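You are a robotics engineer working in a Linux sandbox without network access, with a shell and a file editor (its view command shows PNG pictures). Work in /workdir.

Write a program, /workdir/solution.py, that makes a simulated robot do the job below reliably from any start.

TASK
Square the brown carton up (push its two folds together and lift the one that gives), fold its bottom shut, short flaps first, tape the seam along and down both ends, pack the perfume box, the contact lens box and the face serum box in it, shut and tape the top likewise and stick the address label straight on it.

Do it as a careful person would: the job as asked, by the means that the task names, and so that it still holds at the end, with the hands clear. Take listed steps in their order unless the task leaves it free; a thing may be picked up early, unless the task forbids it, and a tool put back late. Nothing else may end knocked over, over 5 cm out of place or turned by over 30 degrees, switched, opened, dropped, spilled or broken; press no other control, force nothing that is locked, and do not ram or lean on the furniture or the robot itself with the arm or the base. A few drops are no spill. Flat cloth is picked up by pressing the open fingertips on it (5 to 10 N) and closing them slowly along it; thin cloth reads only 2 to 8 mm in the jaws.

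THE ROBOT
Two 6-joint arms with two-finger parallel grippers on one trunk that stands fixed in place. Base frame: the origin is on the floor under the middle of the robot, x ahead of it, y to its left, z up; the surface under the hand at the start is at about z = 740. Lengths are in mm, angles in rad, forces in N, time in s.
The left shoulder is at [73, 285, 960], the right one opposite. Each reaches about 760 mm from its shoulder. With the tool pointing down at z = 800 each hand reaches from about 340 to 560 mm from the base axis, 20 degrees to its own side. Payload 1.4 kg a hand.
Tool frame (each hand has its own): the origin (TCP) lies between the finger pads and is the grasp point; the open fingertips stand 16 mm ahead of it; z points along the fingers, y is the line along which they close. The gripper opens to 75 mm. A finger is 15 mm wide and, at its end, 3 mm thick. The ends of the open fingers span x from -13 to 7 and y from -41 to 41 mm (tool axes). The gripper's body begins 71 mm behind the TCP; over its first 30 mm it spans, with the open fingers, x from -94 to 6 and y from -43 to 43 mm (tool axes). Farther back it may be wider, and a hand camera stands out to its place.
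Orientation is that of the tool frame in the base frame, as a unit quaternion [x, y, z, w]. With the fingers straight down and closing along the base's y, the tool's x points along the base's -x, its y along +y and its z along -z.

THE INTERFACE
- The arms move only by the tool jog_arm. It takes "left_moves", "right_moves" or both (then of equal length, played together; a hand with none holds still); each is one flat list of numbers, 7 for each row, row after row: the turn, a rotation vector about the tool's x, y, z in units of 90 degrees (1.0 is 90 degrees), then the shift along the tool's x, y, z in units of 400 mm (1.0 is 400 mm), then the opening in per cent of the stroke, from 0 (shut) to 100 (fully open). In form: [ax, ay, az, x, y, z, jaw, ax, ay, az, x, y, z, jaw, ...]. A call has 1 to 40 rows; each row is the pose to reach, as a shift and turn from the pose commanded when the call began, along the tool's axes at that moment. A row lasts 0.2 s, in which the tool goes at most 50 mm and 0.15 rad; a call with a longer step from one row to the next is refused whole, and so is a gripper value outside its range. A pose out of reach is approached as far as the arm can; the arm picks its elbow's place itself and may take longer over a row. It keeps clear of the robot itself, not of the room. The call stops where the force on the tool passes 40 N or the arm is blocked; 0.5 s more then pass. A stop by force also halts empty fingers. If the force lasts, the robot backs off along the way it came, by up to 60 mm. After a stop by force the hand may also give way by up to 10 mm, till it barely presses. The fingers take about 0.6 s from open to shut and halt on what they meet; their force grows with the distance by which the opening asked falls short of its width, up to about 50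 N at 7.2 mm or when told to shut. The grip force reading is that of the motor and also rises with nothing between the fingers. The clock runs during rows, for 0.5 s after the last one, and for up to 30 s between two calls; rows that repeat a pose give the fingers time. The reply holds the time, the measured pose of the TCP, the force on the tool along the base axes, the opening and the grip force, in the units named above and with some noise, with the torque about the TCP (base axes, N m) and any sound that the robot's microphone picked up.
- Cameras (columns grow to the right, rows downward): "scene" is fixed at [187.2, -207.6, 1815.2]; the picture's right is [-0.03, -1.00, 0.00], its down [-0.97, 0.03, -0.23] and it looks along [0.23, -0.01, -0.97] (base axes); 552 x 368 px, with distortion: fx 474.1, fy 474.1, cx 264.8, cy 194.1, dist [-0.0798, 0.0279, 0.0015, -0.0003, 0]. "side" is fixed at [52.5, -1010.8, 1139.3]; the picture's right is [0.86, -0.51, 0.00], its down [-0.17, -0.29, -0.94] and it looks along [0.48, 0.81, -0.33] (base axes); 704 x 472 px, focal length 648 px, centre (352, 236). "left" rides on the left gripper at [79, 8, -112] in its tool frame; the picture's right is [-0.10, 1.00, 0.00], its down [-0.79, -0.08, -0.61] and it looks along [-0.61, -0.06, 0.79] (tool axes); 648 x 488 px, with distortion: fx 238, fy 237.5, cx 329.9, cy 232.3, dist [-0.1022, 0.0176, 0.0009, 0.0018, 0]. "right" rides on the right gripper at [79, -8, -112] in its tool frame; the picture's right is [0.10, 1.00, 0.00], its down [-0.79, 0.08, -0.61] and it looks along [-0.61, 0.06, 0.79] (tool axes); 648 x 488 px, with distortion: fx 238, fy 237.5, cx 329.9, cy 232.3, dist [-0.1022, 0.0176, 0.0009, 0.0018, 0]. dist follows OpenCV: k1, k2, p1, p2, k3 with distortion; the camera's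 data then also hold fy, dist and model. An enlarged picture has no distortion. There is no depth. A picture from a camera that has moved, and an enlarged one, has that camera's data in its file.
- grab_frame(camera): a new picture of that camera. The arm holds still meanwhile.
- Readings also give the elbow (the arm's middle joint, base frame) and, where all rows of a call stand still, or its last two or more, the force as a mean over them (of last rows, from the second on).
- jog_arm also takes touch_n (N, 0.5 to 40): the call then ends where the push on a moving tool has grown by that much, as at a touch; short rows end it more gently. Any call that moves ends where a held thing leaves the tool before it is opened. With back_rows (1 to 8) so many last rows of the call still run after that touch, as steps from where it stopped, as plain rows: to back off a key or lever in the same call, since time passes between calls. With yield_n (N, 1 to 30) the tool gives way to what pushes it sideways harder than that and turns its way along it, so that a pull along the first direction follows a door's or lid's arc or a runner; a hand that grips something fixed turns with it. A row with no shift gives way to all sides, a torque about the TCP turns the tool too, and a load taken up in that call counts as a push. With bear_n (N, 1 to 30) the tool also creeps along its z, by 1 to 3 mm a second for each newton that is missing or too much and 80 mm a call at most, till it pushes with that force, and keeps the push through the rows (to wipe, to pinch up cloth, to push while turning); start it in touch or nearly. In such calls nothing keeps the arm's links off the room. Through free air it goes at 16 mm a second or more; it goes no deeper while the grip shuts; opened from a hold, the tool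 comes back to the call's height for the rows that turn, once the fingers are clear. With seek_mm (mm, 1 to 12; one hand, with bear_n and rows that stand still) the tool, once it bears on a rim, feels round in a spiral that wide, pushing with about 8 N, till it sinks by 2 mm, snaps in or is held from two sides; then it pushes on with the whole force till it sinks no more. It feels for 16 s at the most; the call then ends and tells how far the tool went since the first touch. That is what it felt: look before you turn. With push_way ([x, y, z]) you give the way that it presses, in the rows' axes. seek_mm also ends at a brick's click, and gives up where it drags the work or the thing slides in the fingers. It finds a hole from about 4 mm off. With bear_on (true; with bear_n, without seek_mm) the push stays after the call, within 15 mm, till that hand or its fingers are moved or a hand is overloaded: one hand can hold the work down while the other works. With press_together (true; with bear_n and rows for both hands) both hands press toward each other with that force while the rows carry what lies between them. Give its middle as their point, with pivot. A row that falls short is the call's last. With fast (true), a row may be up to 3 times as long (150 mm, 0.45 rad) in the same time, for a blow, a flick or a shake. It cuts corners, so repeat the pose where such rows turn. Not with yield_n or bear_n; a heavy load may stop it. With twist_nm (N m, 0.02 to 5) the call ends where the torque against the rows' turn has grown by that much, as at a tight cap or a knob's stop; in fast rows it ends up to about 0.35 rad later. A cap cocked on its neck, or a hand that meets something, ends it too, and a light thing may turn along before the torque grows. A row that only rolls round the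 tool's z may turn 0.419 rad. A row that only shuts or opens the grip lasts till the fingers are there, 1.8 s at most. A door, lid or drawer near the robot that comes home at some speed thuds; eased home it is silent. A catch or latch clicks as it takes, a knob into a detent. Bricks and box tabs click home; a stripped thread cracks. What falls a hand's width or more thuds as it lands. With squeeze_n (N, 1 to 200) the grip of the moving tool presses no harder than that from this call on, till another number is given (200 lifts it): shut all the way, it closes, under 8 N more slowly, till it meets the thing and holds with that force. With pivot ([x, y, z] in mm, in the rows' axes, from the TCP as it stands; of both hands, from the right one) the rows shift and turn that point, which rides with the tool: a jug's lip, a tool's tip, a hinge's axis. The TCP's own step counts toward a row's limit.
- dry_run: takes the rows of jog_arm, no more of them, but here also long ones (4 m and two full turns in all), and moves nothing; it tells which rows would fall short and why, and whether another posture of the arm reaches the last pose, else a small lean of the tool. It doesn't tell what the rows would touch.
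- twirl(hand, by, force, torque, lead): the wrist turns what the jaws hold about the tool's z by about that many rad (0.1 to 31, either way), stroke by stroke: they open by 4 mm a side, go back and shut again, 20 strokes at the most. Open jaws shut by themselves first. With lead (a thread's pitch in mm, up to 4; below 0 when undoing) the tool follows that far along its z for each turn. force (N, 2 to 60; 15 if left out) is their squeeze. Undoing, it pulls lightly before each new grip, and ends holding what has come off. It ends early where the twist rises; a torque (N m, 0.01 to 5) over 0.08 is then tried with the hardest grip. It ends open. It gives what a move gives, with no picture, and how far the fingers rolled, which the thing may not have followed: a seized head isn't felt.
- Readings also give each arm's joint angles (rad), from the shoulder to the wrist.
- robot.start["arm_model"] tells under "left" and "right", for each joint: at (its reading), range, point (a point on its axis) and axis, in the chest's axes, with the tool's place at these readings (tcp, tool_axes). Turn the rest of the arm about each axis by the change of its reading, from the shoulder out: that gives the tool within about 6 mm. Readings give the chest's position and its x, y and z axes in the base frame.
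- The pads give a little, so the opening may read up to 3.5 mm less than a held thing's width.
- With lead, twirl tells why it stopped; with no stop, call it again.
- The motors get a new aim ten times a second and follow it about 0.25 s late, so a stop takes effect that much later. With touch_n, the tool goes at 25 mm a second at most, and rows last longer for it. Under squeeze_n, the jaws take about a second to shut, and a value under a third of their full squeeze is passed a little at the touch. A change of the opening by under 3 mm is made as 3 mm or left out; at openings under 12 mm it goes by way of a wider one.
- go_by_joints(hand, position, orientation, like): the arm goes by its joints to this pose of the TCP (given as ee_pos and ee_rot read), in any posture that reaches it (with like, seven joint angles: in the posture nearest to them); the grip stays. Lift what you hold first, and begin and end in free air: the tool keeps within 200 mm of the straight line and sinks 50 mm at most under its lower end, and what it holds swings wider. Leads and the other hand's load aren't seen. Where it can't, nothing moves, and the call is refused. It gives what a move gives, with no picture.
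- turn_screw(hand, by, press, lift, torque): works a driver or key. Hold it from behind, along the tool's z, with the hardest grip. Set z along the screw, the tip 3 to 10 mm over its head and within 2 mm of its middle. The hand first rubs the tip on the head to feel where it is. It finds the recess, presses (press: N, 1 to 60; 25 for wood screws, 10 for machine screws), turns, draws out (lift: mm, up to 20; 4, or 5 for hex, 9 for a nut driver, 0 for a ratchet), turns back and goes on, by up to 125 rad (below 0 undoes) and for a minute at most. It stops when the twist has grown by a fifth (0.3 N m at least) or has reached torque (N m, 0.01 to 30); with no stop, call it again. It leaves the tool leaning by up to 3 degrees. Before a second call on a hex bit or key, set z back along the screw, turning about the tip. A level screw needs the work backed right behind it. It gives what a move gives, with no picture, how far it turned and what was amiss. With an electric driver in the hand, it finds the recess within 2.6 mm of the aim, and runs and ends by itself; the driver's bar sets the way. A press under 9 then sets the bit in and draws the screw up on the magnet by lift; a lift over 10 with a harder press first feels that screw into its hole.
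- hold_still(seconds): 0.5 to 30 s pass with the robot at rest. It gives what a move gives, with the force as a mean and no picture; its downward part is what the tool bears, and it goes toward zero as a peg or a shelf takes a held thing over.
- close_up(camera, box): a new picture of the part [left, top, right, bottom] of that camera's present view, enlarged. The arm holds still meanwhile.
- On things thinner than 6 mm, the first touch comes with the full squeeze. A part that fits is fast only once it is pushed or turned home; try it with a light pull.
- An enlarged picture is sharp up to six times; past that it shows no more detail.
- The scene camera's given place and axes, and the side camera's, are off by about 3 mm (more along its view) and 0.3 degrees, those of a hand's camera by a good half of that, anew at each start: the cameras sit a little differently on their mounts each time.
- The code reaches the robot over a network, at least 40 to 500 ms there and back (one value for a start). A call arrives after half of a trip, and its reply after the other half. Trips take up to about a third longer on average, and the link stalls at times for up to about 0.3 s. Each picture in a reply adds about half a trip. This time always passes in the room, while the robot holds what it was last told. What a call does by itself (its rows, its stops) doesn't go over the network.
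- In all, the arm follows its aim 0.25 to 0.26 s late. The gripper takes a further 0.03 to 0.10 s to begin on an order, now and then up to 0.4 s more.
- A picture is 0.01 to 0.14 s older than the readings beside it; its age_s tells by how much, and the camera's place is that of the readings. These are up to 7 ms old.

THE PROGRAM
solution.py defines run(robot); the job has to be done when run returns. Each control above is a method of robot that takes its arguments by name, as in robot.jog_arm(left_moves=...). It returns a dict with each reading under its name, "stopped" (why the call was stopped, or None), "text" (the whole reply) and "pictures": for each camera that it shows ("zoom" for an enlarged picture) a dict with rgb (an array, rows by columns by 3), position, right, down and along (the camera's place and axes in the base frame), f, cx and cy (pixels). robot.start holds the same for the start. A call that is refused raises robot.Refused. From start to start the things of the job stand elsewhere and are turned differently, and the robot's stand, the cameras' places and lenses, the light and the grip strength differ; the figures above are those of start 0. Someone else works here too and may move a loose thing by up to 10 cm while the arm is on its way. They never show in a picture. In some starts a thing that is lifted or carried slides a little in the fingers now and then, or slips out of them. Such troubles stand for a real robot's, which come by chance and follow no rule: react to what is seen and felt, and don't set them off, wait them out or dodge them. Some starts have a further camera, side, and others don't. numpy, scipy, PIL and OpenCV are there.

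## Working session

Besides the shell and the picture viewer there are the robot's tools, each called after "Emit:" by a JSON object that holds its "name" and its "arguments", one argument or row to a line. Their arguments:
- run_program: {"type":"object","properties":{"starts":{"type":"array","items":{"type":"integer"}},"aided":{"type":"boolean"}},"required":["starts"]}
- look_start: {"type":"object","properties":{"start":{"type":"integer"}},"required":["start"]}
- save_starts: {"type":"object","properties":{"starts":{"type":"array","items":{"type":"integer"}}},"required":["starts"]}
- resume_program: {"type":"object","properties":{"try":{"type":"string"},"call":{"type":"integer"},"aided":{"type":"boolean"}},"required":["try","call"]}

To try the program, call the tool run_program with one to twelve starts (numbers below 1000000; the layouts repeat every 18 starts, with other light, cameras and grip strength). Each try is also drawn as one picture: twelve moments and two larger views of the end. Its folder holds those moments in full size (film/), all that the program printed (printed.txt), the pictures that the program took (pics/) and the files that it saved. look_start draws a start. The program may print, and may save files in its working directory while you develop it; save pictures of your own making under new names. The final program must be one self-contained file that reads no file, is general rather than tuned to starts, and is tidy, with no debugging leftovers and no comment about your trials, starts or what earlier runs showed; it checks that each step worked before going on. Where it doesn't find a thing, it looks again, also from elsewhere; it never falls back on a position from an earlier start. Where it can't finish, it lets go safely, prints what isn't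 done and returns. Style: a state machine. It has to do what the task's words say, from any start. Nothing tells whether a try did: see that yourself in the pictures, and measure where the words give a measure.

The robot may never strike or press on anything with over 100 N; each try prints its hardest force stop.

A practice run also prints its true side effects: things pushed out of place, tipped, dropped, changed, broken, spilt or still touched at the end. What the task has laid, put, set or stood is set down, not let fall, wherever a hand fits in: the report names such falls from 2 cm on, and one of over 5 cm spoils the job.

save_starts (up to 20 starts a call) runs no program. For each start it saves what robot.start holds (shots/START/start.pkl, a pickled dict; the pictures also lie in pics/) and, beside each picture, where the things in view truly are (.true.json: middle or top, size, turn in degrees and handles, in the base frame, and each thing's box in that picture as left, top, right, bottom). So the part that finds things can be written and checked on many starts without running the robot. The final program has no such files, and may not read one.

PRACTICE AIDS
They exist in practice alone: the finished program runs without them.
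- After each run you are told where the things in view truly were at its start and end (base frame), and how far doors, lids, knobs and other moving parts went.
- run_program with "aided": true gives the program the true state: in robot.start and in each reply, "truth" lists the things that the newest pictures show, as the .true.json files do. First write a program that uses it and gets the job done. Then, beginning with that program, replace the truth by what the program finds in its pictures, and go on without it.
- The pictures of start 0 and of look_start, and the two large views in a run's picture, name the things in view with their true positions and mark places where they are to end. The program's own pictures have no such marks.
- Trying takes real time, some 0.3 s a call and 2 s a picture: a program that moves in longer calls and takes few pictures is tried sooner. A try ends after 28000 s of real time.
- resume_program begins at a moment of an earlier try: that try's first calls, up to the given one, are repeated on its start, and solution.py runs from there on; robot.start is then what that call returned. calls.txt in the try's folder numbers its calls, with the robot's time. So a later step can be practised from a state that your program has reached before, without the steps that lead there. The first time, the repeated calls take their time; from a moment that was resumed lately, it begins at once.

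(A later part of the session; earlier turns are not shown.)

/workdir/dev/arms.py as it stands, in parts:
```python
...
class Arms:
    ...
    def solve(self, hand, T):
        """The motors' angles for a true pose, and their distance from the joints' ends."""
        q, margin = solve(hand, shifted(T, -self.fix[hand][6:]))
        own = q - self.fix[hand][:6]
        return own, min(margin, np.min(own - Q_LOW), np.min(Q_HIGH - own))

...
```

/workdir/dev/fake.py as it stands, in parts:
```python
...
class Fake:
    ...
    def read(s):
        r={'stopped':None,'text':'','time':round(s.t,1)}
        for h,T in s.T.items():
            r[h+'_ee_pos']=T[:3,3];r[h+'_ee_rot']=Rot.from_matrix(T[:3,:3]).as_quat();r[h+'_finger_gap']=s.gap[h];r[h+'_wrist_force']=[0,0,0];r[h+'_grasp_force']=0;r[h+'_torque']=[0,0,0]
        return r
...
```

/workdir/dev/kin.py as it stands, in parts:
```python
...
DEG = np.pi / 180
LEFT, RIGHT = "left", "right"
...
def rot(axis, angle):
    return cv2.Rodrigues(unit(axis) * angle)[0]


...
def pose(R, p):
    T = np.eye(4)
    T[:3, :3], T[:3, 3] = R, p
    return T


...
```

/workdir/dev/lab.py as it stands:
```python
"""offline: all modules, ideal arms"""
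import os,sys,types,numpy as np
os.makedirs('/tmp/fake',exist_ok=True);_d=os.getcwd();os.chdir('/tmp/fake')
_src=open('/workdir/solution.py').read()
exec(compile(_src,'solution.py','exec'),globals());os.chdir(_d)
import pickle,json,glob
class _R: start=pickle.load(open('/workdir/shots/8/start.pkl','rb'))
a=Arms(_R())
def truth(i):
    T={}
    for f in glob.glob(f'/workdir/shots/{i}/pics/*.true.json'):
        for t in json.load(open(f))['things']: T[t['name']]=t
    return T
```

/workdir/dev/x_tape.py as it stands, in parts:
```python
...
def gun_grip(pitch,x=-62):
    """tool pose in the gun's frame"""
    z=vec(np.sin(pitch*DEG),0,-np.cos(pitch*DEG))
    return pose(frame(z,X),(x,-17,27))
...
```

Emit:
{"name": "run_program", "arguments": {
  "starts": [18,19,20,21,22,23],
  "aided": true
}}

```text
start 18: the program crashed; ended at 6 s after 3 calls; force stops 0; side effects: none; picture: runs/055_start18/film.png
truly, at the start (base frame, mm): brown carton middle [452.0, -280.0, 742.0], turned -75.0 degrees; perfume box middle [316.0, 31.0, 758.0], turned -53.0 degrees; brown carton inside top [409.0, -292.0, 818.0], turned -75.0 degrees; contact lens box middle [225.0, -164.0, 753.0], turned 95.0 degrees; face serum box middle [253.0, 154.0, 757.0], turned -68.0 degrees; address label middle [507.0, -85.0, 815.0], turned -71.0 degrees; brown carton left bottom flap middle [362.0, -273.0, 748.0], turned to 0.0 degrees (shut 90.0, open 0.0); brown carton front bottom flap middle [366.0, -303.0, 742.0], turned to 0.1 degrees (shut 90.0, open 0.0); brown carton left wall middle [444.0, -251.0, 748.0], turned to 2.0 degrees (shut 90.0, open 0.0); brown carton back bottom flap middle [405.0, -448.0, 751.0], turned to 0.0 degrees (shut 90.0, open 0.0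); brown carton right bottom flap middle [417.0, -476.0, 744.0], turned to -0.0 degrees (shut 90.0, open 0.0); label feeder middle [539.0, -74.0, 777.0], turned -71.0 degrees; brown carton back wall middle [491.0, -425.0, 751.0], turned to 178.0 degrees (shut 90.0, open 0.0); brown carton left top flap middle [526.0, -229.0, 748.0], turned to 0.0 degrees (shut 90.0, open 0.0); brown carton front top flap middle [538.0, -257.0, 742.0], turned to 0.0 degrees (shut 90.0, open 0.0); brown carton back top flap middle [577.0, -402.0, 751.0], turned to -0.1 degrees (shut 90.0, open 0.0)
truly, at the end (base frame, mm): brown carton middle [452.0, -280.0, 742.0], turned -75.0 degrees; perfume box middle [316.0, 31.0, 758.0], turned -53.0 degrees; brown carton inside top [409.0, -292.0, 818.0], turned -75.0 degrees; contact lens box middle [225.0, -164.0, 753.0], turned 95.0 degrees; face serum box middle [253.0, 154.0, 757.0], turned -68.0 degrees; address label middle [507.0, -85.0, 815.0], turned -71.0 degrees; brown carton back bottom flap middle [405.0, -448.0, 751.0], turned to 0.0 degrees (shut 90.0, open 0.0); brown carton right bottom flap middle [417.0, -476.0, 744.0], turned to -0.0 degrees (shut 90.0, open 0.0); red tape gun middle [436.0, -618.0, 769.0], turned 9.0 degrees; brown carton back wall middle [491.0, -425.0, 751.0], turned to 178.0 degrees (shut 90.0, open 0.0); brown carton front bottom flap middle [366.0, -303.0, 742.0], turned to 0.1 degrees (shut 90.0, open 0.0); brown carton left bottom flap middle [362.0, -273.0, 748.0], turned to 0.0 degrees (shut 90.0, open 0.0); folded pyjama top middle [370.0, 847.0, 771.0], turned -89.0 degrees; brown carton left wall middle [444.0, -251.0, 748.0], turned to 2.0 degrees (shut 90.0, open 0.0); brown carton right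 top flap middle [581.0, -432.0, 744.0], turned to -0.0 degrees (shut 90.0, open 0.0); brown carton back top flap middle [577.0, -402.0, 751.0], turned to -0.1 degrees (shut 90.0, open 0.0)
truly, parts that move: brown carton left bottom flap turns from 90 (shut) to 0 (open) degrees: 0 at the start, 0 to 0 on the way, 0 at the end; brown carton front bottom flap turns from 90 (shut) to 0 (open) degrees: 0.1 at the start, 0.1 to 0.1 on the way, 0.1 at the end; brown carton left wall turns from 90 (shut) to 0 (open) degrees: 2 at the start, 2 to 2 on the way, 2 at the end; brown carton back bottom flap turns from 90 (shut) to 0 (open) degrees: 0 at the start, 0 to 0 on the way, 0 at the end; brown carton right bottom flap turns from 90 (shut) to 0 (open) degrees: -0 at the start, -0 to -0 on the way, -0 at the end; brown carton back wall turns from 90 (shut) to 0 (open) degrees: 178 at the start, 178 to 178 on the way, 178 at the end; brown carton left top flap turns from 90 (shut) to 0 (open) degrees: 0 at the start, 0 to 0 on the way, 0 at the end; brown carton front top flap turns from 90 (shut) to 0 (open) degrees: 0 at the start, 0 to 0 on the way, 0 at the end
Traceback (most recent call last):
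  File "solution.py", line 1258, in run
    g.setup();snap('scene','scene');T=g.things();D['truth']=T;D['fix']=a.fix;D['C']=g.m['C'];D['mount']=e.mount
    ~~~~~~~^^
  File "solution.py", line 881, in setup
    C,sh=fit_flat(e.zoom(apply(C,(75,0,10)),190),C);log('flat',C[:3,3],sh)
                         ~~~~~^^^^^^^^^^^^^
  File "solution.py", line 45, in apply
    return np.asarray(p, float) @ T[:3, :3].T + T[:3, 3]
                                  ~^^^^^^^^
TypeError: 'NoneType' object is not subscriptable

start 19: the program ran to its end; ended at 82 s after 50 calls; force stops 0; side effects: none; picture: runs/055_start19/film.png
truly, at the start (base frame, mm): brown carton middle [529.0, -151.0, 742.0], turned -72.0 degrees; perfume box middle [381.0, 36.0, 758.0], turned -178.0 degrees; brown carton inside top [486.0, -165.0, 818.0], turned -72.0 degrees; contact lens box middle [420.0, 220.0, 753.0], turned 142.0 degrees; face serum box middle [490.0, 38.0, 757.0], turned 33.0 degrees; address label middle [618.0, 68.0, 815.0], turned -68.0 degrees; brown carton left bottom flap middle [439.0, -149.0, 748.0], turned to 0.0 degrees (shut 90.0, open 0.0); brown carton front bottom flap middle [444.0, -179.0, 742.0], turned to 0.0 degrees (shut 90.0, open 0.0); brown carton back bottom flap middle [490.0, -321.0, 751.0], turned to 0.0 degrees (shut 90.0, open 0.0); brown carton left wall middle [520.0, -123.0, 748.0], turned to 2.0 degrees (shut 90.0, open 0.0); brown carton right bottom flap middle [503.0, -349.0, 744.0], turned to -0.0 degrees (shut 90.0, open 0.0); brown carton back wall middle [575.0, -294.0, 751.0], turned to 178.0 degrees (shut 90.0, open 0.0); brown carton right wall middle [584.0, -323.0, 744.0], turned to 2.0 degrees (shut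 90.0, open 0.0); brown carton left top flap middle [601.0, -97.0, 748.0], turned to 0.0 degrees (shut 90.0, open 0.0); brown carton front top flap middle [613.0, -124.0, 742.0], turned to 0.0 degrees (shut 90.0, open 0.0); brown carton back top flap middle [659.0, -267.0, 751.0], turned to 0.0 degrees (shut 90.0, open 0.0)
truly, at the end (base frame, mm): brown carton middle [529.0, -151.0, 742.0], turned -72.0 degrees; perfume box middle [381.0, 36.0, 758.0], turned -178.0 degrees; brown carton inside top [486.0, -165.0, 818.0], turned -72.0 degrees; contact lens box middle [420.0, 220.0, 753.0], turned 142.0 degrees; face serum box middle [490.0, 38.0, 757.0], turned 33.0 degrees; address label middle [618.0, 68.0, 815.0], turned -68.0 degrees; red tape gun middle [538.0, -541.0, 769.0], turned 9.0 degrees; label feeder middle [649.0, 80.0, 777.0], turned -68.0 degrees; brown carton left top flap middle [601.0, -97.0, 748.0], turned to 0.0 degrees (shut 90.0, open 0.0); brown carton right bottom flap middle [503.0, -349.0, 744.0], turned to -0.0 degrees (shut 90.0, open 0.0); brown carton left wall middle [520.0, -123.0, 748.0], turned to 2.0 degrees (shut 90.0, open 0.0); brown carton back bottom flap middle [490.0, -321.0, 751.0], turned to 0.0 degrees (shut 90.0, open 0.0); brown carton front top flap middle [613.0, -124.0, 742.0], turned to 0.0 degrees (shut 90.0, open 0.0); brown carton right wall middle [584.0, -323.0, 744.0], turned to 2.0 degrees (shut 90.0, open 0.0); brown carton left bottom flap middle [439.0, -149.0, 748.0], turned to 0.0 degrees (shut 90.0, open 0.0); brown carton back wall middle [575.0, -294.0, 751.0], turned to 178.0 degrees (shut 90.0, open 0.0)
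truly, parts that move: brown carton left bottom flap turns from 90 (shut) to 0 (open) degrees: 0 at the start, 0 to 0 on the way, 0 at the end; brown carton front bottom flap turns from 90 (shut) to 0 (open) degrees: 0 at the start, 0 to 0 on the way, 0 at the end; brown carton back bottom flap turns from 90 (shut) to 0 (open) degrees: 0 at the start, 0 to 0 on the way, 0 at the end; brown carton left wall turns from 90 (shut) to 0 (open) degrees: 2 at the start, 2 to 2 on the way, 2 at the end; brown carton right bottom flap turns from 90 (shut) to 0 (open) degrees: -0 at the start, -0 to -0 on the way, -0 at the end; brown carton back wall turns from 90 (shut) to 0 (open) degrees: 178 at the start, 178 to 178 on the way, 178 at the end; brown carton right wall turns from 90 (shut) to 0 (open) degrees: 2 at the start, 2 to 2 on the way, 2 at the end; brown carton left top flap turns from 90 (shut) to 0 (open) degrees: 0 at the start, 0 to 0 on the way, 0 at the end

start 20: the program ran to its end; ended at 76 s after 50 calls; force stops 0; side effects: none; picture: runs/055_start20/film.png
truly, at the start (base frame, mm): perfume box middle [297.0, -29.0, 758.0], turned -116.0 degrees; brown carton inside top [445.0, -182.0, 818.0], turned -74.0 degrees; contact lens box middle [491.0, 220.0, 753.0], turned -151.0 degrees; face serum box middle [327.0, 208.0, 757.0], turned 24.0 degrees; address label middle [548.0, 67.0, 815.0], turned -116.0 degrees; brown carton left bottom flap middle [397.0, -164.0, 748.0], turned to 0.0 degrees (shut 90.0, open 0.0); brown carton front bottom flap middle [402.0, -194.0, 742.0], turned to 0.0 degrees (shut 90.0, open 0.0); brown carton left wall middle [479.0, -141.0, 748.0], turned to 2.0 degrees (shut 90.0, open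 0.0); brown carton back bottom flap middle [444.0, -339.0, 751.0], turned to 0.0 degrees (shut 90.0, open 0.0); brown carton right bottom flap middle [456.0, -366.0, 744.0], turned to -0.0 degrees (shut 90.0, open 0.0); brown carton back wall middle [529.0, -314.0, 751.0], turned to 178.0 degrees (shut 90.0, open 0.0); brown carton left top flap middle [561.0, -117.0, 748.0], turned to 0.0 degrees (shut 90.0, open 0.0); brown carton front top flap middle [573.0, -145.0, 742.0], turned to 0.0 degrees (shut 90.0, open 0.0); brown carton right wall middle [537.0, -343.0, 744.0], turned to 2.0 degrees (shut 90.0, open 0.0); brown carton back top flap middle [614.0, -289.0, 751.0], turned to 0.0 degrees (shut 90.0, open 0.0); brown carton right top flap middle [619.0, -319.0, 744.0], turned to -0.0 degrees (shut 90.0, open 0.0)
truly, at the end (base frame, mm): brown carton middle [487.0, -170.0, 742.0], turned -74.0 degrees; perfume box middle [297.0, -29.0, 758.0], turned -116.0 degrees; brown carton inside top [445.0, -182.0, 818.0], turned -74.0 degrees; contact lens box middle [491.0, 220.0, 753.0], turned -151.0 degrees; face serum box middle [327.0, 208.0, 757.0], turned 24.0 degrees; address label middle [548.0, 67.0, 815.0], turned -116.0 degrees; red tape gun middle [464.0, -546.0, 769.0], turned -8.0 degrees; label feeder middle [578.0, 53.0, 777.0], turned -116.0 degrees; brown carton right bottom flap middle [456.0, -366.0, 744.0], turned to -0.0 degrees (shut 90.0, open 0.0); brown carton back bottom flap middle [444.0, -339.0, 751.0], turned to 0.0 degrees (shut 90.0, open 0.0); brown carton right wall middle [537.0, -343.0, 744.0], turned to 2.0 degrees (shut 90.0, open 0.0); brown carton left top flap middle [561.0, -117.0, 748.0], turned to 0.0 degrees (shut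 90.0, open 0.0); brown carton left wall middle [479.0, -141.0, 748.0], turned to 2.0 degrees (shut 90.0, open 0.0); brown carton back wall middle [529.0, -314.0, 751.0], turned to 178.0 degrees (shut 90.0, open 0.0); brown carton front top flap middle [573.0, -145.0, 742.0], turned to 0.0 degrees (shut 90.0, open 0.0); brown carton left bottom flap middle [397.0, -164.0, 748.0], turned to 0.0 degrees (shut 90.0, open 0.0)
truly, parts that move: brown carton left bottom flap turns from 90 (shut) to 0 (open) degrees: 0 at the start, 0 to 0 on the way, 0 at the end; brown carton front bottom flap turns from 90 (shut) to 0 (open) degrees: 0 at the start, 0 to 0 on the way, 0 at the end; brown carton left wall turns from 90 (shut) to 0 (open) degrees: 2 at the start, 2 to 2 on the way, 2 at the end; brown carton back bottom flap turns from 90 (shut) to 0 (open) degrees: 0 at the start, 0 to 0 on the way, 0 at the end; brown carton right bottom flap turns from 90 (shut) to 0 (open) degrees: -0 at the start, -0 to -0 on the way, -0 at the end; brown carton back wall turns from 90 (shut) to 0 (open) degrees: 178 at the start, 178 to 178 on the way, 178 at the end; brown carton left top flap turns from 90 (shut) to 0 (open) degrees: 0 at the start, 0 to 0 on the way, 0 at the end; brown carton front top flap turns from 90 (shut) to 0 (open) degrees: 0 at the start, 0 to 0 on the way, 0 at the end

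start 21: the program ran to its end; ended at 85 s after 50 calls; force stops 0; side effects: none; picture: runs/055_start21/film.png
truly, at the start (base frame, mm): brown carton middle [489.0, -87.0, 742.0], turned -63.0 degrees; perfume box middle [468.0, 170.0, 758.0], turned 47.0 degrees; brown carton inside top [449.0, -108.0, 818.0], turned -63.0 degrees; contact lens box middle [400.0, 319.0, 753.0], turned -66.0 degrees; face serum box middle [590.0, 282.0, 757.0], turned 6.0 degrees; address label middle [602.0, 121.0, 815.0], turned -67.0 degrees; brown carton left bottom flap middle [400.0, -100.0, 748.0], turned to 0.0 degrees (shut 90.0, open 0.0); brown carton front bottom flap middle [410.0, -128.0, 742.0], turned to 0.0 degrees (shut 90.0, open 0.0); brown carton left wall middle [475.0, -61.0, 748.0], turned to 2.0 degrees (shut 90.0, open 0.0); brown carton back bottom flap middle [479.0, -261.0, 751.0], turned to 0.0 degrees (shut 90.0, open 0.0); brown carton left top flap middle [550.0, -22.0, 748.0], turned to 0.0 degrees (shut 90.0, open 0.0); brown carton front top flap middle [568.0, -47.0, 742.0], turned to 0.0 degrees (shut 90.0, open 0.0); brown carton right bottom flap middle [496.0, -286.0, 744.0], turned to -0.0 degrees (shut 90.0, open 0.0); brown carton back wall middle [558.0, -220.0, 751.0], turned to 178.0 degrees (shut 90.0, open 0.0); label feeder middle [632.0, 134.0, 777.0], turned -67.0 degrees; brown carton right wall middle [572.0, -247.0, 744.0], turned to 2.0 degrees (shut 90.0, open 0.0)
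truly, at the end (base frame, mm): brown carton middle [489.0, -87.0, 742.0], turned -63.0 degrees; perfume box middle [468.0, 170.0, 758.0], turned 47.0 degrees; brown carton inside top [449.0, -108.0, 818.0], turned -63.0 degrees; contact lens box middle [400.0, 319.0, 753.0], turned -66.0 degrees; face serum box middle [590.0, 282.0, 757.0], turned 6.0 degrees; address label middle [602.0, 121.0, 815.0], turned -67.0 degrees; red tape gun middle [594.0, -563.0, 769.0], turned 9.0 degrees; label feeder middle [632.0, 134.0, 777.0], turned -67.0 degrees; brown carton left top flap middle [550.0, -22.0, 748.0], turned to 0.0 degrees (shut 90.0, open 0.0); brown carton front top flap middle [568.0, -47.0, 742.0], turned to 0.0 degrees (shut 90.0, open 0.0); brown carton left wall middle [475.0, -61.0, 748.0], turned to 2.0 degrees (shut 90.0, open 0.0); brown carton left bottom flap middle [400.0, -100.0, 748.0], turned to 0.0 degrees (shut 90.0, open 0.0); brown carton right bottom flap middle [496.0, -286.0, 744.0], turned to -0.0 degrees (shut 90.0, open 0.0); brown carton front bottom flap middle [410.0, -128.0, 742.0], turned to 0.0 degrees (shut 90.0, open 0.0); brown carton back bottom flap middle [479.0, -261.0, 751.0], turned to 0.0 degrees (shut 90.0, open 0.0); brown carton right wall middle [572.0, -247.0, 744.0], turned to 2.0 degrees (shut 90.0, open 0.0)
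truly, parts that move: brown carton left bottom flap turns from 90 (shut) to 0 (open) degrees: 0 at the start, 0 to 0 on the way, 0 at the end; brown carton front bottom flap turns from 90 (shut) to 0 (open) degrees: 0 at the start, 0 to 0 on the way, 0 at the end; brown carton left wall turns from 90 (shut) to 0 (open) degrees: 2 at the start, 2 to 2 on the way, 2 at the end; brown carton back bottom flap turns from 90 (shut) to 0 (open) degrees: 0 at the start, 0 to 0 on the way, 0 at the end; brown carton left top flap turns from 90 (shut) to 0 (open) degrees: 0 at the start, 0 to 0 on the way, 0 at the end; brown carton front top flap turns from 90 (shut) to 0 (open) degrees: 0 at the start, 0 to 0 on the way, 0 at the end; brown carton right bottom flap turns from 90 (shut) to 0 (open) degrees: -0 at the start, -0 to -0 on the way, -0 at the end; brown carton back wall turns from 90 (shut) to 0 (open) degrees: 178 at the start, 178 to 178 on the way, 178 at the end

start 22: the program ran to its end; ended at 88 s after 50 calls; force stops 0; side effects: none; picture: runs/055_start22/film.png
truly, at the start (base frame, mm): brown carton middle [400.0, -65.0, 742.0], turned -90.0 degrees; perfume box middle [291.0, 92.0, 758.0], turned -92.0 degrees; brown carton inside top [355.0, -65.0, 818.0], turned -90.0 degrees; contact lens box middle [376.0, 371.0, 753.0], turned 158.0 degrees; face serum box middle [350.0, 230.0, 757.0], turned 111.0 degrees; address label middle [498.0, 150.0, 815.0], turned -90.0 degrees; brown carton left bottom flap middle [315.0, -35.0, 748.0], turned to 0.0 degrees (shut 90.0, open 0.0); brown carton front bottom flap middle [311.0, -65.0, 742.0], turned to 0.0 degrees (shut 90.0, open 0.0); label feeder middle [531.0,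 150.0, 777.0], turned -90.0 degrees; brown carton back bottom flap middle [311.0, -215.0, 751.0], turned to 0.0 degrees (shut 90.0, open 0.0); brown carton left wall middle [400.0, -35.0, 748.0], turned to 2.0 degrees (shut 90.0, open 0.0); brown carton right bottom flap middle [315.0, -245.0, 744.0], turned to -0.0 degrees (shut 90.0, open 0.0); brown carton back wall middle [400.0, -215.0, 751.0], turned to 178.0 degrees (shut 90.0, open 0.0); brown carton right wall middle [400.0, -245.0, 744.0], turned to 2.0 degrees (shut 90.0, open 0.0); brown carton left top flap middle [485.0, -35.0, 748.0], turned to 0.0 degrees (shut 90.0, open 0.0); brown carton front top flap middle [489.0, -65.0, 742.0], turned to 0.0 degrees (shut 90.0, open 0.0)
truly, at the end (base frame, mm): brown carton middle [400.0, -65.0, 742.0], turned -90.0 degrees; perfume box middle [291.0, 92.0, 758.0], turned -92.0 degrees; brown carton inside top [355.0, -65.0, 818.0], turned -90.0 degrees; contact lens box middle [376.0, 371.0, 753.0], turned 158.0 degrees; face serum box middle [350.0, 230.0, 757.0], turned 111.0 degrees; address label middle [498.0, 150.0, 815.0], turned -90.0 degrees; red tape gun middle [424.0, -476.0, 769.0], turned 10.0 degrees; label feeder middle [531.0, 150.0, 777.0], turned -90.0 degrees; brown carton left wall middle [400.0, -35.0, 748.0], turned to 2.0 degrees (shut 90.0, open 0.0); brown carton left top flap middle [485.0, -35.0, 748.0], turned to 0.0 degrees (shut 90.0, open 0.0); brown carton right wall middle [400.0, -245.0, 744.0], turned to 2.0 degrees (shut 90.0, open 0.0); brown carton left bottom flap middle [315.0, -35.0, 748.0], turned to 0.0 degrees (shut 90.0, open 0.0); brown carton right top flap middle [485.0, -245.0, 744.0], turned to -0.0 degrees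 (shut 90.0, open 0.0); brown carton right bottom flap middle [315.0, -245.0, 744.0], turned to -0.0 degrees (shut 90.0, open 0.0); brown carton front top flap middle [489.0, -65.0, 742.0], turned to 0.0 degrees (shut 90.0, open 0.0); brown carton back wall middle [400.0, -215.0, 751.0], turned to 178.0 degrees (shut 90.0, open 0.0)
truly, parts that move: brown carton left bottom flap turns from 90 (shut) to 0 (open) degrees: 0 at the start, 0 to 0 on the way, 0 at the end; brown carton front bottom flap turns from 90 (shut) to 0 (open) degrees: 0 at the start, 0 to 0 on the way, 0 at the end; brown carton back bottom flap turns from 90 (shut) to 0 (open) degrees: 0 at the start, 0 to 0 on the way, 0 at the end; brown carton left wall turns from 90 (shut) to 0 (open) degrees: 2 at the start, 2 to 2 on the way, 2 at the end; brown carton right bottom flap turns from 90 (shut) to 0 (open) degrees: -0 at the start, -0 to -0 on the way, -0 at the end; brown carton back wall turns from 90 (shut) to 0 (open) degrees: 178 at the start, 178 to 178 on the way, 178 at the end; brown carton right wall turns from 90 (shut) to 0 (open) degrees: 2 at the start, 2 to 2 on the way, 2 at the end; brown carton left top flap turns from 90 (shut) to 0 (open) degrees: 0 at the start, 0 to 0 on the way, 0 at the end

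start 23: the program ran to its end; ended at 79 s after 50 calls; force stops 0; side effects: none; picture: runs/055_start23/film.png
truly, at the start (base frame, mm): brown carton middle [482.0, -193.0, 742.0], turned -110.0 degrees; perfume box middle [390.0, 8.0, 758.0], turned -28.0 degrees; brown carton inside top [440.0, -177.0, 818.0], turned -110.0 degrees; contact lens box middle [523.0, 156.0, 753.0], turned 92.0 degrees; face serum box middle [328.0, 189.0, 757.0], turned -17.0 degrees; address label middle [508.0, 10.0, 815.0], turned -90.0 degrees; brown carton front bottom flap middle [398.0, -162.0, 742.0], turned to 0.0 degrees (shut 90.0, open 0.0); brown carton left bottom flap middle [412.0, -135.0, 748.0], turned to 0.0 degrees (shut 90.0, open 0.0); brown carton back bottom flap middle [347.0, -303.0, 751.0], turned to 0.0 degrees (shut 90.0, open 0.0); brown carton right bottom flap middle [340.0, -333.0, 744.0], turned to -0.0 degrees (shut 90.0, open 0.0); brown carton left wall middle [492.0, -164.0, 748.0], turned to 2.0 degrees (shut 90.0, open 0.0); brown carton back wall middle [430.0, -333.0, 751.0], turned to 178.0 degrees (shut 90.0, open 0.0); brown carton right wall middle [420.0, -362.0, 744.0], turned to 2.0 degrees (shut 90.0, open 0.0); brown carton left top flap middle [572.0, -193.0, 748.0], turned to 0.0 degrees (shut 90.0, open 0.0); label feeder middle [541.0, 10.0, 777.0], turned -90.0 degrees; brown carton front top flap middle [565.0, -223.0, 742.0], turned to 0.0 degrees (shut 90.0, open 0.0)
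truly, at the end (base frame, mm): brown carton middle [482.0, -193.0, 742.0], turned -110.0 degrees; perfume box middle [390.0, 8.0, 758.0], turned -28.0 degrees; brown carton inside top [440.0, -177.0, 818.0], turned -110.0 degrees; contact lens box middle [523.0, 156.0, 753.0], turned 92.0 degrees; face serum box middle [328.0, 189.0, 757.0], turned -17.0 degrees; address label middle [508.0, 10.0, 815.0], turned -90.0 degrees; red tape gun middle [533.0, -566.0, 769.0], turned 34.0 degrees; label feeder middle [541.0, 10.0, 777.0], turned -90.0 degrees; brown carton right top flap middle [500.0, -391.0, 744.0], turned to -0.0 degrees (shut 90.0, open 0.0); brown carton left bottom flap middle [412.0, -135.0, 748.0], turned to 0.0 degrees (shut 90.0, open 0.0); brown carton back top flap middle [514.0, -364.0, 751.0], turned to 0.0 degrees (shut 90.0, open 0.0); brown carton front bottom flap middle [398.0, -162.0, 742.0], turned to 0.0 degrees (shut 90.0, open 0.0); brown carton left wall middle [492.0, -164.0, 748.0], turned to 2.0 degrees (shut 90.0, open 0.0); brown carton right wall middle [420.0, -362.0, 744.0], turned to 2.0 degrees (shut 90.0, open 0.0); brown carton back wall middle [430.0, -333.0, 751.0], turned to 178.0 degrees (shut 90.0, open 0.0); brown carton left top flap middle [572.0, -193.0, 748.0], turned to 0.0 degrees (shut 90.0, open 0.0)
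truly, parts that move: brown carton front bottom flap turns from 90 (shut) to 0 (open) degrees: 0 at the start, 0 to 0 on the way, 0 at the end; brown carton left bottom flap turns from 90 (shut) to 0 (open) degrees: 0 at the start, 0 to 0 on the way, 0 at the end; brown carton back bottom flap turns from 90 (shut) to 0 (open) degrees: 0 at the start, 0 to 0 on the way, 0 at the end; brown carton right bottom flap turns from 90 (shut) to 0 (open) degrees: -0 at the start, -0 to -0 on the way, -0 at the end; brown carton left wall turns from 90 (shut) to 0 (open) degrees: 2 at the start, 2 to 2 on the way, 2 at the end; brown carton back wall turns from 90 (shut) to 0 (open) degrees: 178 at the start, 178 to 178 on the way, 178 at the end; brown carton right wall turns from 90 (shut) to 0 (open) degrees: 2 at the start, 2 to 2 on the way, 2 at the end; brown carton left top flap turns from 90 (shut) to 0 (open) degrees: 0 at the start, 0 to 0 on the way, 0 at the end
```

```bash
cd /workdir; ls runs | tail -7; for r in $(ls -d runs/* | tail -6); do echo $r; cut -c1-200 $r/log.txt; ls -la --time-style=full-iso $r/data.pkl; done
```

```text
054_start8
055_start18
055_start19
055_start20
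055_start21
055_start22
055_start23
runs/055_start18
-rw-r--r-- 1 agent agent 5 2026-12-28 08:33:06.689671546 +0000 runs/055_start18/data.pkl
runs/055_start19
flat [ 534.5 -148.9  740. ] 0.8362068965517241
 carton [529.0, -151.0, 742.0] -72.0 0 bb=0 rb=-0
left 7 [1.  0.8 1.9 0.7 1.  0.9 1.1] [-0.1  0.  -0.6 -1.1  1.2 -2.6] [-5.3 -3.  -1. ]
right 7 [1.3 1.1 1.7 1.4 1.3 2.  2.1] [-1.   0.1  0.3 -2.4 -1.6 -4.8] [-3.5  7.6  5.7]
-rw-r--r-- 1 agent agent 9131071 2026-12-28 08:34:26.814219045 +0000 runs/055_start19/data.pkl
runs/055_start20
flat [ 486.  -171.7  740. ] 0.7931034482758621
 carton [487.0, -170.0, 742.0] -74.0 0 bb=0 bw=178 fb=0 rb=-0 rw=2
left 7 [1.6 2.3 3.8 1.4 1.2 2.3 1.2] [ 0.3 -0.1 -0.1 -1.2  0.7 -2.8] [-8.1 -0.1 -1.6]
right 7 [1.1 1.7 0.4 1.1 2.  1.1 1.5] [-0.7 -0.3  0.4  1.2 -0.8  1.4] [ 4.  -1.7  2.1]
-rw-r--r-- 1 agent agent 9136841 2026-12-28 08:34:11.894218499 +0000 runs/055_start20/data.pkl
runs/055_start21
flat [486.2 -84.5 740. ] 0.8706896551724138
 carton [489.0, -87.0, 742.0] -63.0 0 bb=0 rb=-0
left 7 [0.9 1.5 0.7 1.6 1.3 2.8 1. ] [ 0.   0.1  0.  -0.2  0.4 -2.9] [-0.2  0.7 -1.4]
right 7 [1.3 1.6 1.5 0.6 2.9 2.  2.1] [-1.1  0.2 -0.8  1.4 -0.4 -3.8] [-3.2 13.1  1.3]
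-rw-r--r-- 1 agent agent 9130615 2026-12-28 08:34:17.258218695 +0000 runs/055_start21/data.pkl
runs/055_start22
flat [395.6 -65.1 740. ] 0.8060344827586207
 carton [400.0, -65.0, 742.0] -90.0 0 bb=0 bt=0 bw=178 rb=-0 rt=-0 rw=2
left 7 [2.1 2.  1.9 1.2 2.1 1.1 2.7] [0.1 0.7 0.1 2.7 0.4 0.7] [10.5 -0.2  1.1]
right 7 [2.3 1.4 2.4 1.8 1.2 2.5 2.3] [-1.   0.4  0.8  0.5 -0.5 -1.3] [4.4 2.5 3.7]
-rw-r--r-- 1 agent agent 9135694 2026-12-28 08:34:32.022971490 +0000 runs/055_start22/data.pkl
runs/055_start23
flat [ 486.7 -193.1  740. ] 0.8103448275862069
 carton [482.0, -193.0, 742.0] -110.0 0 bb=0 bt=0 bw=178 rb=-0 rt=-0 rw=2
left 7 [2.3 1.4 2.  1.7 2.  0.9 2.1] [ 0.5  0.9 -0.2  2.4 -0.4 -0.8] [25.6  3.8  4.9]
right 7 [2.5 1.6 1.2 0.8 2.1 1.1 1.6] [-0.1 -0.2  1.2  0.2  0.5 -5. ] [10.2  3.3  6.4]
-rw-r--r-- 1 agent agent 9138192 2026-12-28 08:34:12.614218526 +0000 runs/055_start23/data.pkl
```

```bash
cd /workdir; ls runs/055_start18/pics runs/055_start19/pics | head -20; python3 - <<'E'
import cv2,glob,pickle,numpy as np
f=sorted(glob.glob('/workdir/runs/055_start18/pics/*scene.png'))[-1]
ims=[cv2.resize(cv2.imread(f),(828,552))]
D=pickle.load(open('/workdir/runs/055_start23/data.pkl','rb'))
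print(D.keys())
ims.append(cv2.resize(D['scene'][0]['rgb'][:,:,::-1],(828,552)))
row=[cv2.resize(D[k][0]['rgb'][:,:,::-1],(414,300)) for k in('red tape gun','address label','right1','left1')]
print([D[k][0]['rgb'].shape for k in('red tape gun','address label','right1','left1')])
cv2.imwrite('/tmp/a.png',np.vstack([np.hstack(ims),np.hstack(row)]))
E
```

```text
runs/055_start18/pics:
000_left.json
000_left.png
000_right.json
000_right.png
000_scene.json
000_scene.png
000_side.json
000_side.png
004_scene.json
004_scene.png

runs/055_start19/pics:
000_left.json
000_left.png
000_right.json
000_right.png
000_scene.json
000_scene.png
000_side.json
dict_keys(['scene', 'truth', 'fix', 'C', 'mount', 'side', 'flat', 'red tape gun', 'address label', 'perfume box', 'contact lens box', 'face serum box', 'right0', 'right1', 'left0', 'left1'])
[(372, 552, 3), (372, 552, 3), (488, 648, 3), (488, 648, 3)]
```

View /tmp/a.png

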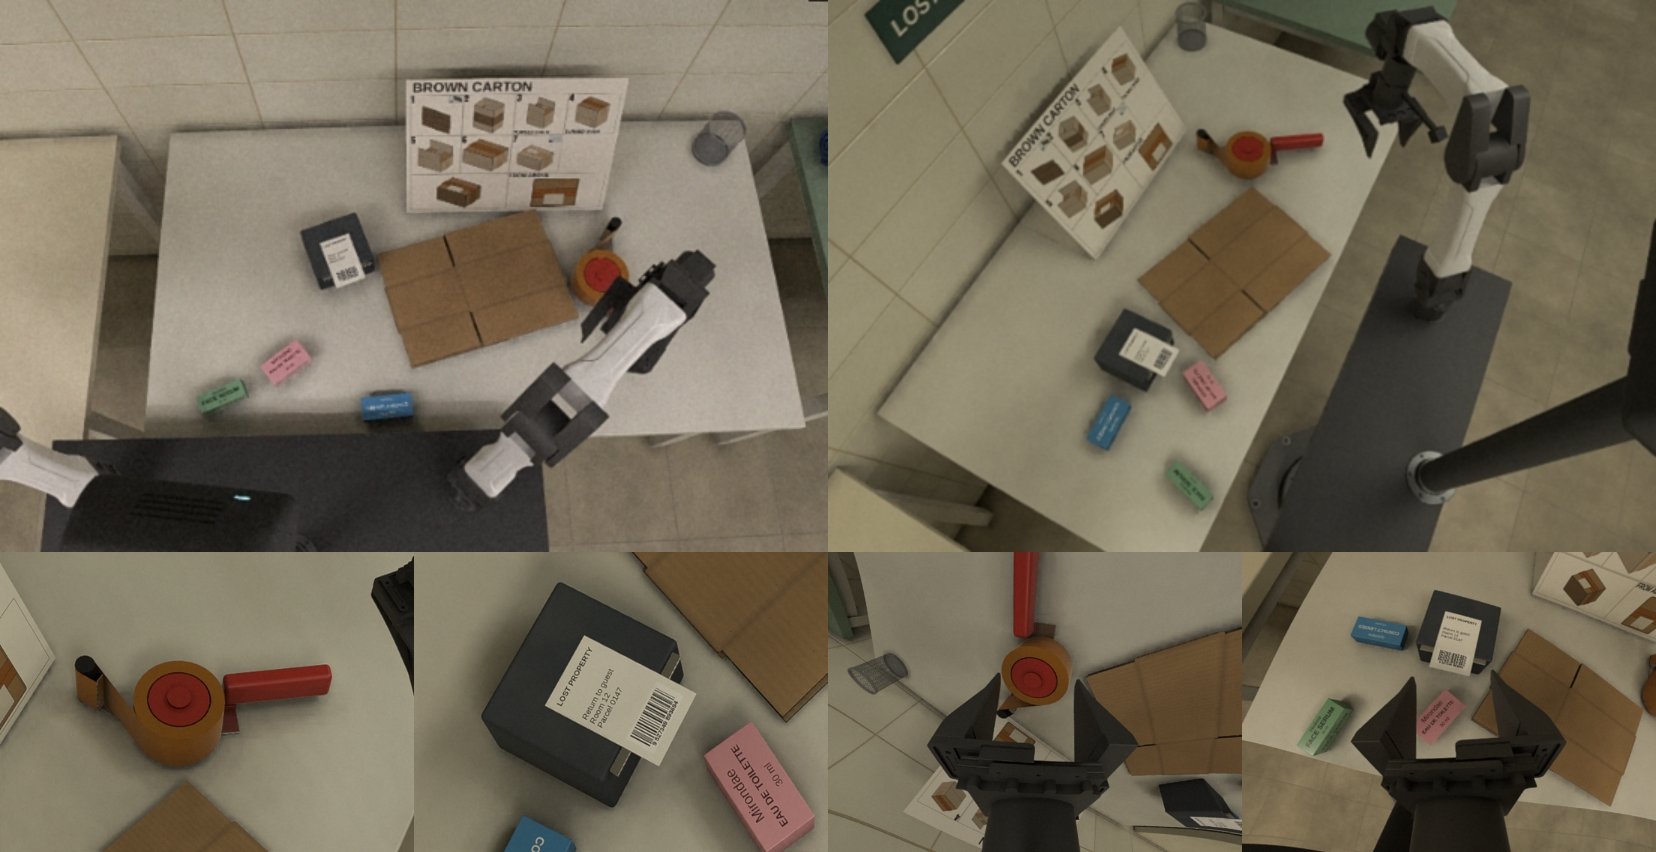

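```bash
cd /workdir; python3 - <<'E'
import pickle,glob,json,numpy as np
np.set_printoptions(precision=2,suppress=True,linewidth=200)
for i in range(18):
    s=pickle.load(open(f'shots/{i}/start.pkl','rb'));p=s['pictures'];c=p['scene']
    print(i,np.round(c['position']),np.array(c['along']),round(c['f']),c['rgb'].shape[:2],'side' in p and np.round(p['side']['position']),p['left']['rgb'].shape[:2],round(p['left']['f']),np.round(s['chest position']))
for i in range(18,24):
    c=json.load(open(glob.glob(f'runs/055_start{i}/pics/000_scene.json')[0]));print(i,np.round(c['position']),np.array(c['along']),round(c['f']),len(glob.glob(f'runs/055_start{i}/pics/000_side.png')))
E
```

```text
0 [ 187. -208. 1815.] [ 0.23 -0.01 -0.97] 474 (368, 552) [   52. -1011.  1139.] (488, 648) 238 [ -0.  -0. 960.]
1 [ 349. -364. 1722.] [ 0.18  0.21 -0.96] 474 (368, 552) [ 131. -819. 1182.] (488, 648) 238 [  0.   0. 960.]
2 [ 665. -108. 1736.] [-0.26  0.03 -0.97] 420 (368, 552) [  207. -1206.  1298.] (488, 648) 238 [ -0.  -0. 960.]
3 [ 564.   76. 1900.] [-0.09 -0.07 -0.99] 395 (368, 552) [ 132. -826. 1065.] (488, 648) 238 [ -0.   0. 960.]
4 [ 545.  100. 1835.] [-0.05 -0.1  -0.99] 423 (368, 552) [  -21. -1159.  1119.] (488, 648) 238 [  0.   0. 960.]
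5 [ 706.   -9. 1793.] [-0.2  -0.19 -0.96] 445 (368, 552) [ 225. -992. 1160.] (488, 648) 238 [  0.  -0. 960.]
6 [  62.   25. 1760.] [ 0.36 -0.09 -0.93] 415 (368, 552) [  68. -822. 1280.] (488, 648) 238 [  0.   0. 960.]
7 [ 711.   30. 2132.] [-0.26 -0.08 -0.96] 474 (368, 552) [ 205. -813. 1261.] (488, 648) 238 [  0.   0. 960.]
8 [ 128. -134. 1836.] [ 0.21 -0.02 -0.98] 386 (368, 552) [  198. -1326.  1150.] (488, 648) 238 [  0.  -0. 960.]
9 [ 118.  216. 1857.] [ 0.25 -0.36 -0.9 ] 396 (368, 552) [  -9. -906. 1280.] (488, 648) 238 [ -0.   0. 960.]
10 [  54.  313. 1818.] [ 0.36 -0.33 -0.87] 461 (368, 552) [  97. -919. 1091.] (488, 648) 238 [  0.   0. 960.]
11 [ 662. -171. 1798.] [-0.2   0.05 -0.98] 474 (368, 552) [-138. -687. 1224.] (488, 648) 238 [  0.   0. 960.]
12 [ 163.  276. 2054.] [ 0.25 -0.34 -0.91] 474 (368, 552) [  74. -862. 1175.] (488, 648) 238 [  0.   0. 960.]
13 [  40.   42. 1782.] [ 0.37 -0.07 -0.92] 468 (368, 552) [  42.  863. 1052.] (488, 648) 238 [ -0.   0. 960.]
14 [ 172.   95. 1696.] [ 0.32 -0.17 -0.93] 444 (368, 552) [  94. -726. 1251.] (488, 648) 238 [  0.   0. 960.]
15 [ 720. -108. 1797.] [-0.36 -0.05 -0.93] 429 (368, 552) [ -110. -1634.  1390.] (488, 648) 238 [ -0.   0. 960.]
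16 [ 660.   79. 1810.] [-0.14 -0.2  -0.97] 345 (368, 552) [  -27. -1131.  1341.] (488, 648) 238 [ -0.   0. 960.]
17 [  51.  241. 2122.] [ 0.26 -0.33 -0.91] 474 (368, 552) [-377. -977. 1422.] (488, 648) 238 [  0.   0. 960.]
18 [  -8. -180. 2123.] [ 0.32 -0.01 -0.95] 474 1
19 [ 242.  256. 1799.] [ 0.22 -0.35 -0.91] 398 1
20 [ 618. -331. 1713.] [-0.17  0.23 -0.96] 349 1
21 [ 296. -326. 1754.] [ 0.24  0.22 -0.95] 474 1
22 [ 669.   28. 2169.] [-0.23 -0.03 -0.97] 474 1
23 [ 226.  254. 1847.] [ 0.19 -0.38 -0.91] 372 1
```

```bash
cd /workdir; ls runs/054_start8/pics | sed 's/^[0-9]*_//' | sort | uniq -c; ls runs/054_start8; cat runs/054_start8/pics/$(ls runs/054_start8/pics | grep zoom.json | head -1); du -sh runs; df -h /workdir | tail -1
```

```text
     17 scene.json
     17 scene.png
     15 side.json
     15 side.png
      3 zoom.json
      3 zoom.png
calls.txt
film
film.png
log.txt
p.ck
pics
printed.txt
solution.py
u.ck
v001_hung.png
v002_in0.png
v003_p0.png
v004_in1.png
v005_p1.png
v006_in2.png
v007_p2.png
{"position": [128.3, -133.5, 1836.2], "right": [-0.0822, -0.9966, 0.0], "down": [-0.9734, 0.0803, -0.2148], "along": [0.2141, -0.0177, -0.9767], "f": 1393.9, "cx": 370.2, "cy": 174.0, "age_s": 0.096}2.3G	runs
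/dev/vda        252G  3.7G   78G   5% /
```

```bash
cd /workdir; sed -n '/^def run/,$p' runs/045_*/solution.py | cut -c1-250; cut -c1-190 runs/045_*/log.txt | sed 's/np.float64//g; s/array//g' | head -80
```

```text
def run(robot):
    g=Rig(robot,('041','h'));a=g.a;K=g.carton('start');g.m['things'].pop('red tape gun',0);boxes=g.boxes(('gun',))
    h=LEFT;i=facing(K,-X);o=(68,-1);b=K.flaps[BOTTOM][i]/DEG;N=K.copy(standing(385,-150,40,-1));N.T[2,3]=K.T[2,3]
    A,B=corner(K,BOTTOM,i,h,o,b),corner(N,BOTTOM,i,h,o,b)
    a.move(h,A,speed=60);a.grip(h,0,squeeze_n=35);a.move(h,shifted(A,12*Z),shifted(B,12*Z),speed=60);a.move(h,B,speed=30)
    a.grip(h,22,squeeze_n=200);a.move(h,corner(N,BOTTOM,i,h,o,b,45),speed=60);K=g.carton('moved',expect=N)
    G=pose(rot(Z,22*DEG),(456,-495,740))
    H=take_gun(g,G,boxes+K.panels(),17);g.m['H']=H;t=Taper(g,K)
    a.travel(RIGHT,t.aim(-160,-45,-30),boxes+K.panels(),keep=20)
    K=flatten(g,K,BOTTOM,boxes,s=60);g.ck('j')
    t=lay(g,K,boxes);g.ck('k');cut(t)
    lead(t,'away',[(HALF[0]+45,-50,15)]);lead(t,'up',[(HALF[0]+45,60,15)],60);K=g.carton('free')
    a.travel(RIGHT,t.aim(-100,60,-10),boxes+K.panels(),keep=20);a.move(LEFT,pin(K,*g.m['pin'],30),speed=50);K=g.carton('released')
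    p=K.T[:3,3]+t.left*108+25*Z
    watch(g,LEFT,p,[t.axes@vec(0,-1,-.5),t.axes@vec(-.4,-1,-.6)],boxes+K.panels(),(260,300,220));g.zoom(LEFT,p,110,'tail');g.zoom('scene',K.T[:3,3]+50*Z,130,'end');g.zoom('side',K.T[:3,3]+20*Z,130,'end');g.ck('m')
start t=0 at [ 360.  -125.5  866.5] x [   6 -100    0] y [   0    0 -100] skew 88 B [45 88 44 88] L [0 0 1 0] e1 rt
moved t=441.4 at [ 379.2 -148.5  866.5] x [ 64 -77   0] y [   0    0 -100] skew 89 B [45 88 44 88] L [0 0 1 0] e1 rt
grasp margin 4.83051926622947
gripped t=454.1 r tip [ 410.6 -534.1  752.8] dp [ 0.4 -1.9 -0.1] dr [-0.1 -0.1 -0.4] F [-0.8  1.9 -0.2] gap 21.8
lifted t=456.7 r tip [ 400.9 -533.2  834.8] dp [-8.5 -0.8 -7.8] dr [-0.7  2.9 -0.5] F [ 0.5  0.3 -7.1] gap 21.8
lifted r dq [0.  0.3 0.4 0.8 2.6 0.3] tau [ 15 269 180  25  75   4]
weight [0.8 0.5 1.8]
flatten (35, 0) 12
over t=466.7 at [ 377.1 -145.9  866.5] x [ 63 -78   0] y [   0    0 -100] skew 89 B [45 88 44 88] L [0 0 1 0] e1 rt
flat t=473.6 at [ 377.3 -145.6  866.3] x [ 63 -77   0] y [   0    0 -100] skew 89 B [90 90 90 90] L [0 0 1 0] e1 rt
CK j 382
near roller [   0.5 -138.7  -35.4] beta -29 axis [-1. -1.] F [ 3.2  0.9 -1.7] read [-1.8  6.9 -1. ]
near roller [  -0.9 -132.4  -42.5] beta -29 axis [-1. -1.] F [ 3.8  1.1 -1.8] read [-0.4  5.6 -0.5]
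   TEXT[385] heard: rip
press roller [   6.1 -115.9  -48.2] beta -29 axis [-2. -2.] F [-4.1  4.3 -0.3] read [0.4 5.  0.8]
   TEXT[386] heard: rip
up roller [   4.  -115.3   -4.2] beta -21 axis [-2. -2.] F [-4.   3.7 -0.2] read [-1.4 10.3 -0.5]
   t=482.8 at [ 376.9 -143.   866.7] x [ 64 -77   0] y [   0    0 -100] skew 89 B [90 90 90 90] L [1 0 1 0] e1 rt bt
over roller [  -3.1 -114.    30.1] beta -15 axis [-1. -2.] F [ 2.7  0.6 -2.6] read [-0.3  0.5  2.4]
in roller [ -4.4 -77.8  18.8] beta -15 axis [-2. -1.] F [ 2.5  0.8 -2.8] read [-2.   4.7 -2.4]
   TEXT[391] heard: rip
down roller [  3.1 -83.6   7.7] beta -16 axis [-2. -1.] F [-4.8 -1.  -9.3] read [  1.8   2.4 -19.9]
   TEXT[393] heard: rip
s-65 roller [ 10.6 -59.5   6.4] beta -11 axis [-1. -3.] F [-11.2  -2.2  -8.4] read [  0.5   0.1 -20.8]
s-30 roller [ 11.9 -52.    7.3] beta -4 axis [-1. -4.] F [-11.8  -0.8  -6.2] read [ -0.2   3.2 -20.6]
   TEXT[395] heard: rip, rip
s0 roller [  4.8 -23.1   5.1] beta 3 axis [-1. -4.] F [-11.3   1.1  -3.6] read [ -0.4   2.  -13.6]
   t=497.5 at [ 376.8 -142.9  866.4] x [ 64 -76   0] y [   0    0 -100] skew 89 B [90 90 90 90] L [1 0 1 0] e1 rt bt
left off t=499.8 at [ 376.7 -142.9  866.4] x [ 64 -77   0] y [   0    0 -100] skew 89 B [90 90 90 90] L [1 0 1 0] e1 rt bt
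pin (0, 58, 45, 45, -45) 22.115263951683882
pin [ 37.3   2.1 -16.7] [  7.9   5.3 -13.3]
   t=507.9 at [ 357.4 -159.   862.9] x [ 64 -77   0] y [   0    0 -100] skew 89 B [90 90 90 90] L [  1   0 -18   0] e1 ft rt
   TEXT[408] heard: rip, rip, rip
s45 roller [-1.8 58.2  6.9] beta 10 axis [-1. -3.] F [-6.6  1.3 -3.1] read [ -1.8   3.7 -12.4]
   TEXT[409] heard: rip, rip
s95 roller [ -4.8 106.7   5.7] beta 29 axis [-1. -3.] F [-6.4  3.2 -5.8] read [ -2.6  -0.5 -12.4]
ease roller [-11.3 115.9   0.3] beta 31 axis [-2. -1.] F [ 5.2 -2.7 -3.6] read [2.  3.3 3. ]
out roller [ -1.1 133.8  -3.4] beta 40 axis [-2. -2.] F [ 2.8 -1.7 -1.9] read [2.6 5.  2.2]
below roller [ -4.7 120.  -20.3] beta 46 axis [-1. -0.] F [ 2.5 -1.8 -1.4] read [ 0.   1.3 -3.6]
   TEXT[413] heard: rip
press roller [ -0.4 113.5 -14.1] beta 46 axis [ 1. -2.] F [ 0.9 -5.7 -1.4] read [ 0.5 -8.3 -2.3]
   t=524.5 at [ 357.  -159.8  862.8] x [ 65 -76   0] y [   0    0 -100] skew 89 B [90 91 90 90] L [  1   0 -19   0] e1 ft rt
   TEXT[416] heard: rip
tail roller [  0.6 114.4 -55.4] beta 46 axis [ 1. -2.] F [ 1.4 -6.1 -1.7] read [ 1.2 -6.1 -3.3]
   t=527.3 at [ 356.8 -160.   862.9] x [ 64 -76   0] y [   0    0 -100] skew 89 B [90 91 90 90] L [  1   0 -19   0] e1 ft rt
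CK k 420
   TEXT[421] heard: snap
b42 roller [ -0.3 114.8 -53.3] beta 38 axis [ 0. -1.] F [-0.9 -4.7 -0.3] read [ 1.5 -9.   1.4]
   t=530.6 at [ 356.9 -160.   862.9] x [ 64 -76   0] y [   0    0 -100] skew 89 B [90 91 90 90] L [  1   0 -19   0] e1 ft rt
away roller [ -1.3 134.7 -34.6] beta 15 axis [ 0. -1.] F [ 2.8 -0.3 -3.9] read [-0.8 -2.1  4.4]
up roller [ -2.6 132.6  76. ] beta 15 axis [ 0. -1.] F [ 2.6 -0.3 -3.5] read [2.5 1.8 5.1]
free t=536.8 at [ 356.8 -160.1  862.9] x [ 64 -77   0] y [   0    0 -100] skew 89 B [90 91 90 90] L [  1   0 -19   0] e1 ft rt
released t=543.7 at [ 364.6 -149.4  865.8] x [ 65 -76   0] y [   0    0 -100] skew 89 B [90 91 90 90] L [ 1  0 -9  0] e1 ft rt
   TEXT[432] left hand out of reach, approached as far as the arm can: row 18 (row 18: the arm would meet the robot's body; short by 6.0 mm and 0.035 rad)
an arm fell short of its way
CK m 437
```

```bash
cd /workdir; cat > /tmp/t4.py <<'E'
exec(open('/workdir/dev/lab.py').read())
for n,(x,y,yaw) in {0:(436,-618,9),1:(538,-541,9),2:(464,-546,-8),3:(594,-563,9),4:(424,-476,10),5:(533,-566,34),8:(456,-495,22),'a':(450,-500,-35),'b':(550,-550,-35)}.items():
    G=pose(rot(Z,yaw*DEG),(x,y,740));s=''
    for p in(10,17,25,35):
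        q,m=a.solve(RIGHT,G@gun_grip(p));s+=f' p{p}: {m/DEG:4.0f} {np.round(q/DEG).astype(int)}' if p==17 else f' p{p}: {m/DEG:4.0f}'
    print(n,s)
E
python3 /tmp/t4.py
```

```text
0  p10:    2 p17:    4 [-58  47  93  32  74 114] p25:    5 p35:    6
1  p10:  -15 p17:  -14 [-40  48  92  28  77 132] p25:  -13 p35:  -14
2  p10:  -28 p17:  -27 [-44  34 120  12  80 145] p25:  -27 p35:  -27
3  p10:  -17 p17:  -16 [-38  60  69  39  78 134] p25:  -16 p35:  -17
4  p10:  -10 p17:   -8 [-45  29 129  12  76 126] p25:   -6 p35:   -5
5  p10:   16 p17:   17 [-46  68  53  56  73 101] p25:   19 p35:   21
8  p10:    3 p17:    5 [-46  39 109  25  74 113] p25:    7 p35:    8
a  p10:  -54 p17:  -54 [ -26   25  137    1   93 -172] p25:  -54 p35:  -54
b  p10:  -54 p17:  -54 [ -26   41  107   15   93 -172] p25:  -54 p35:  -54
```

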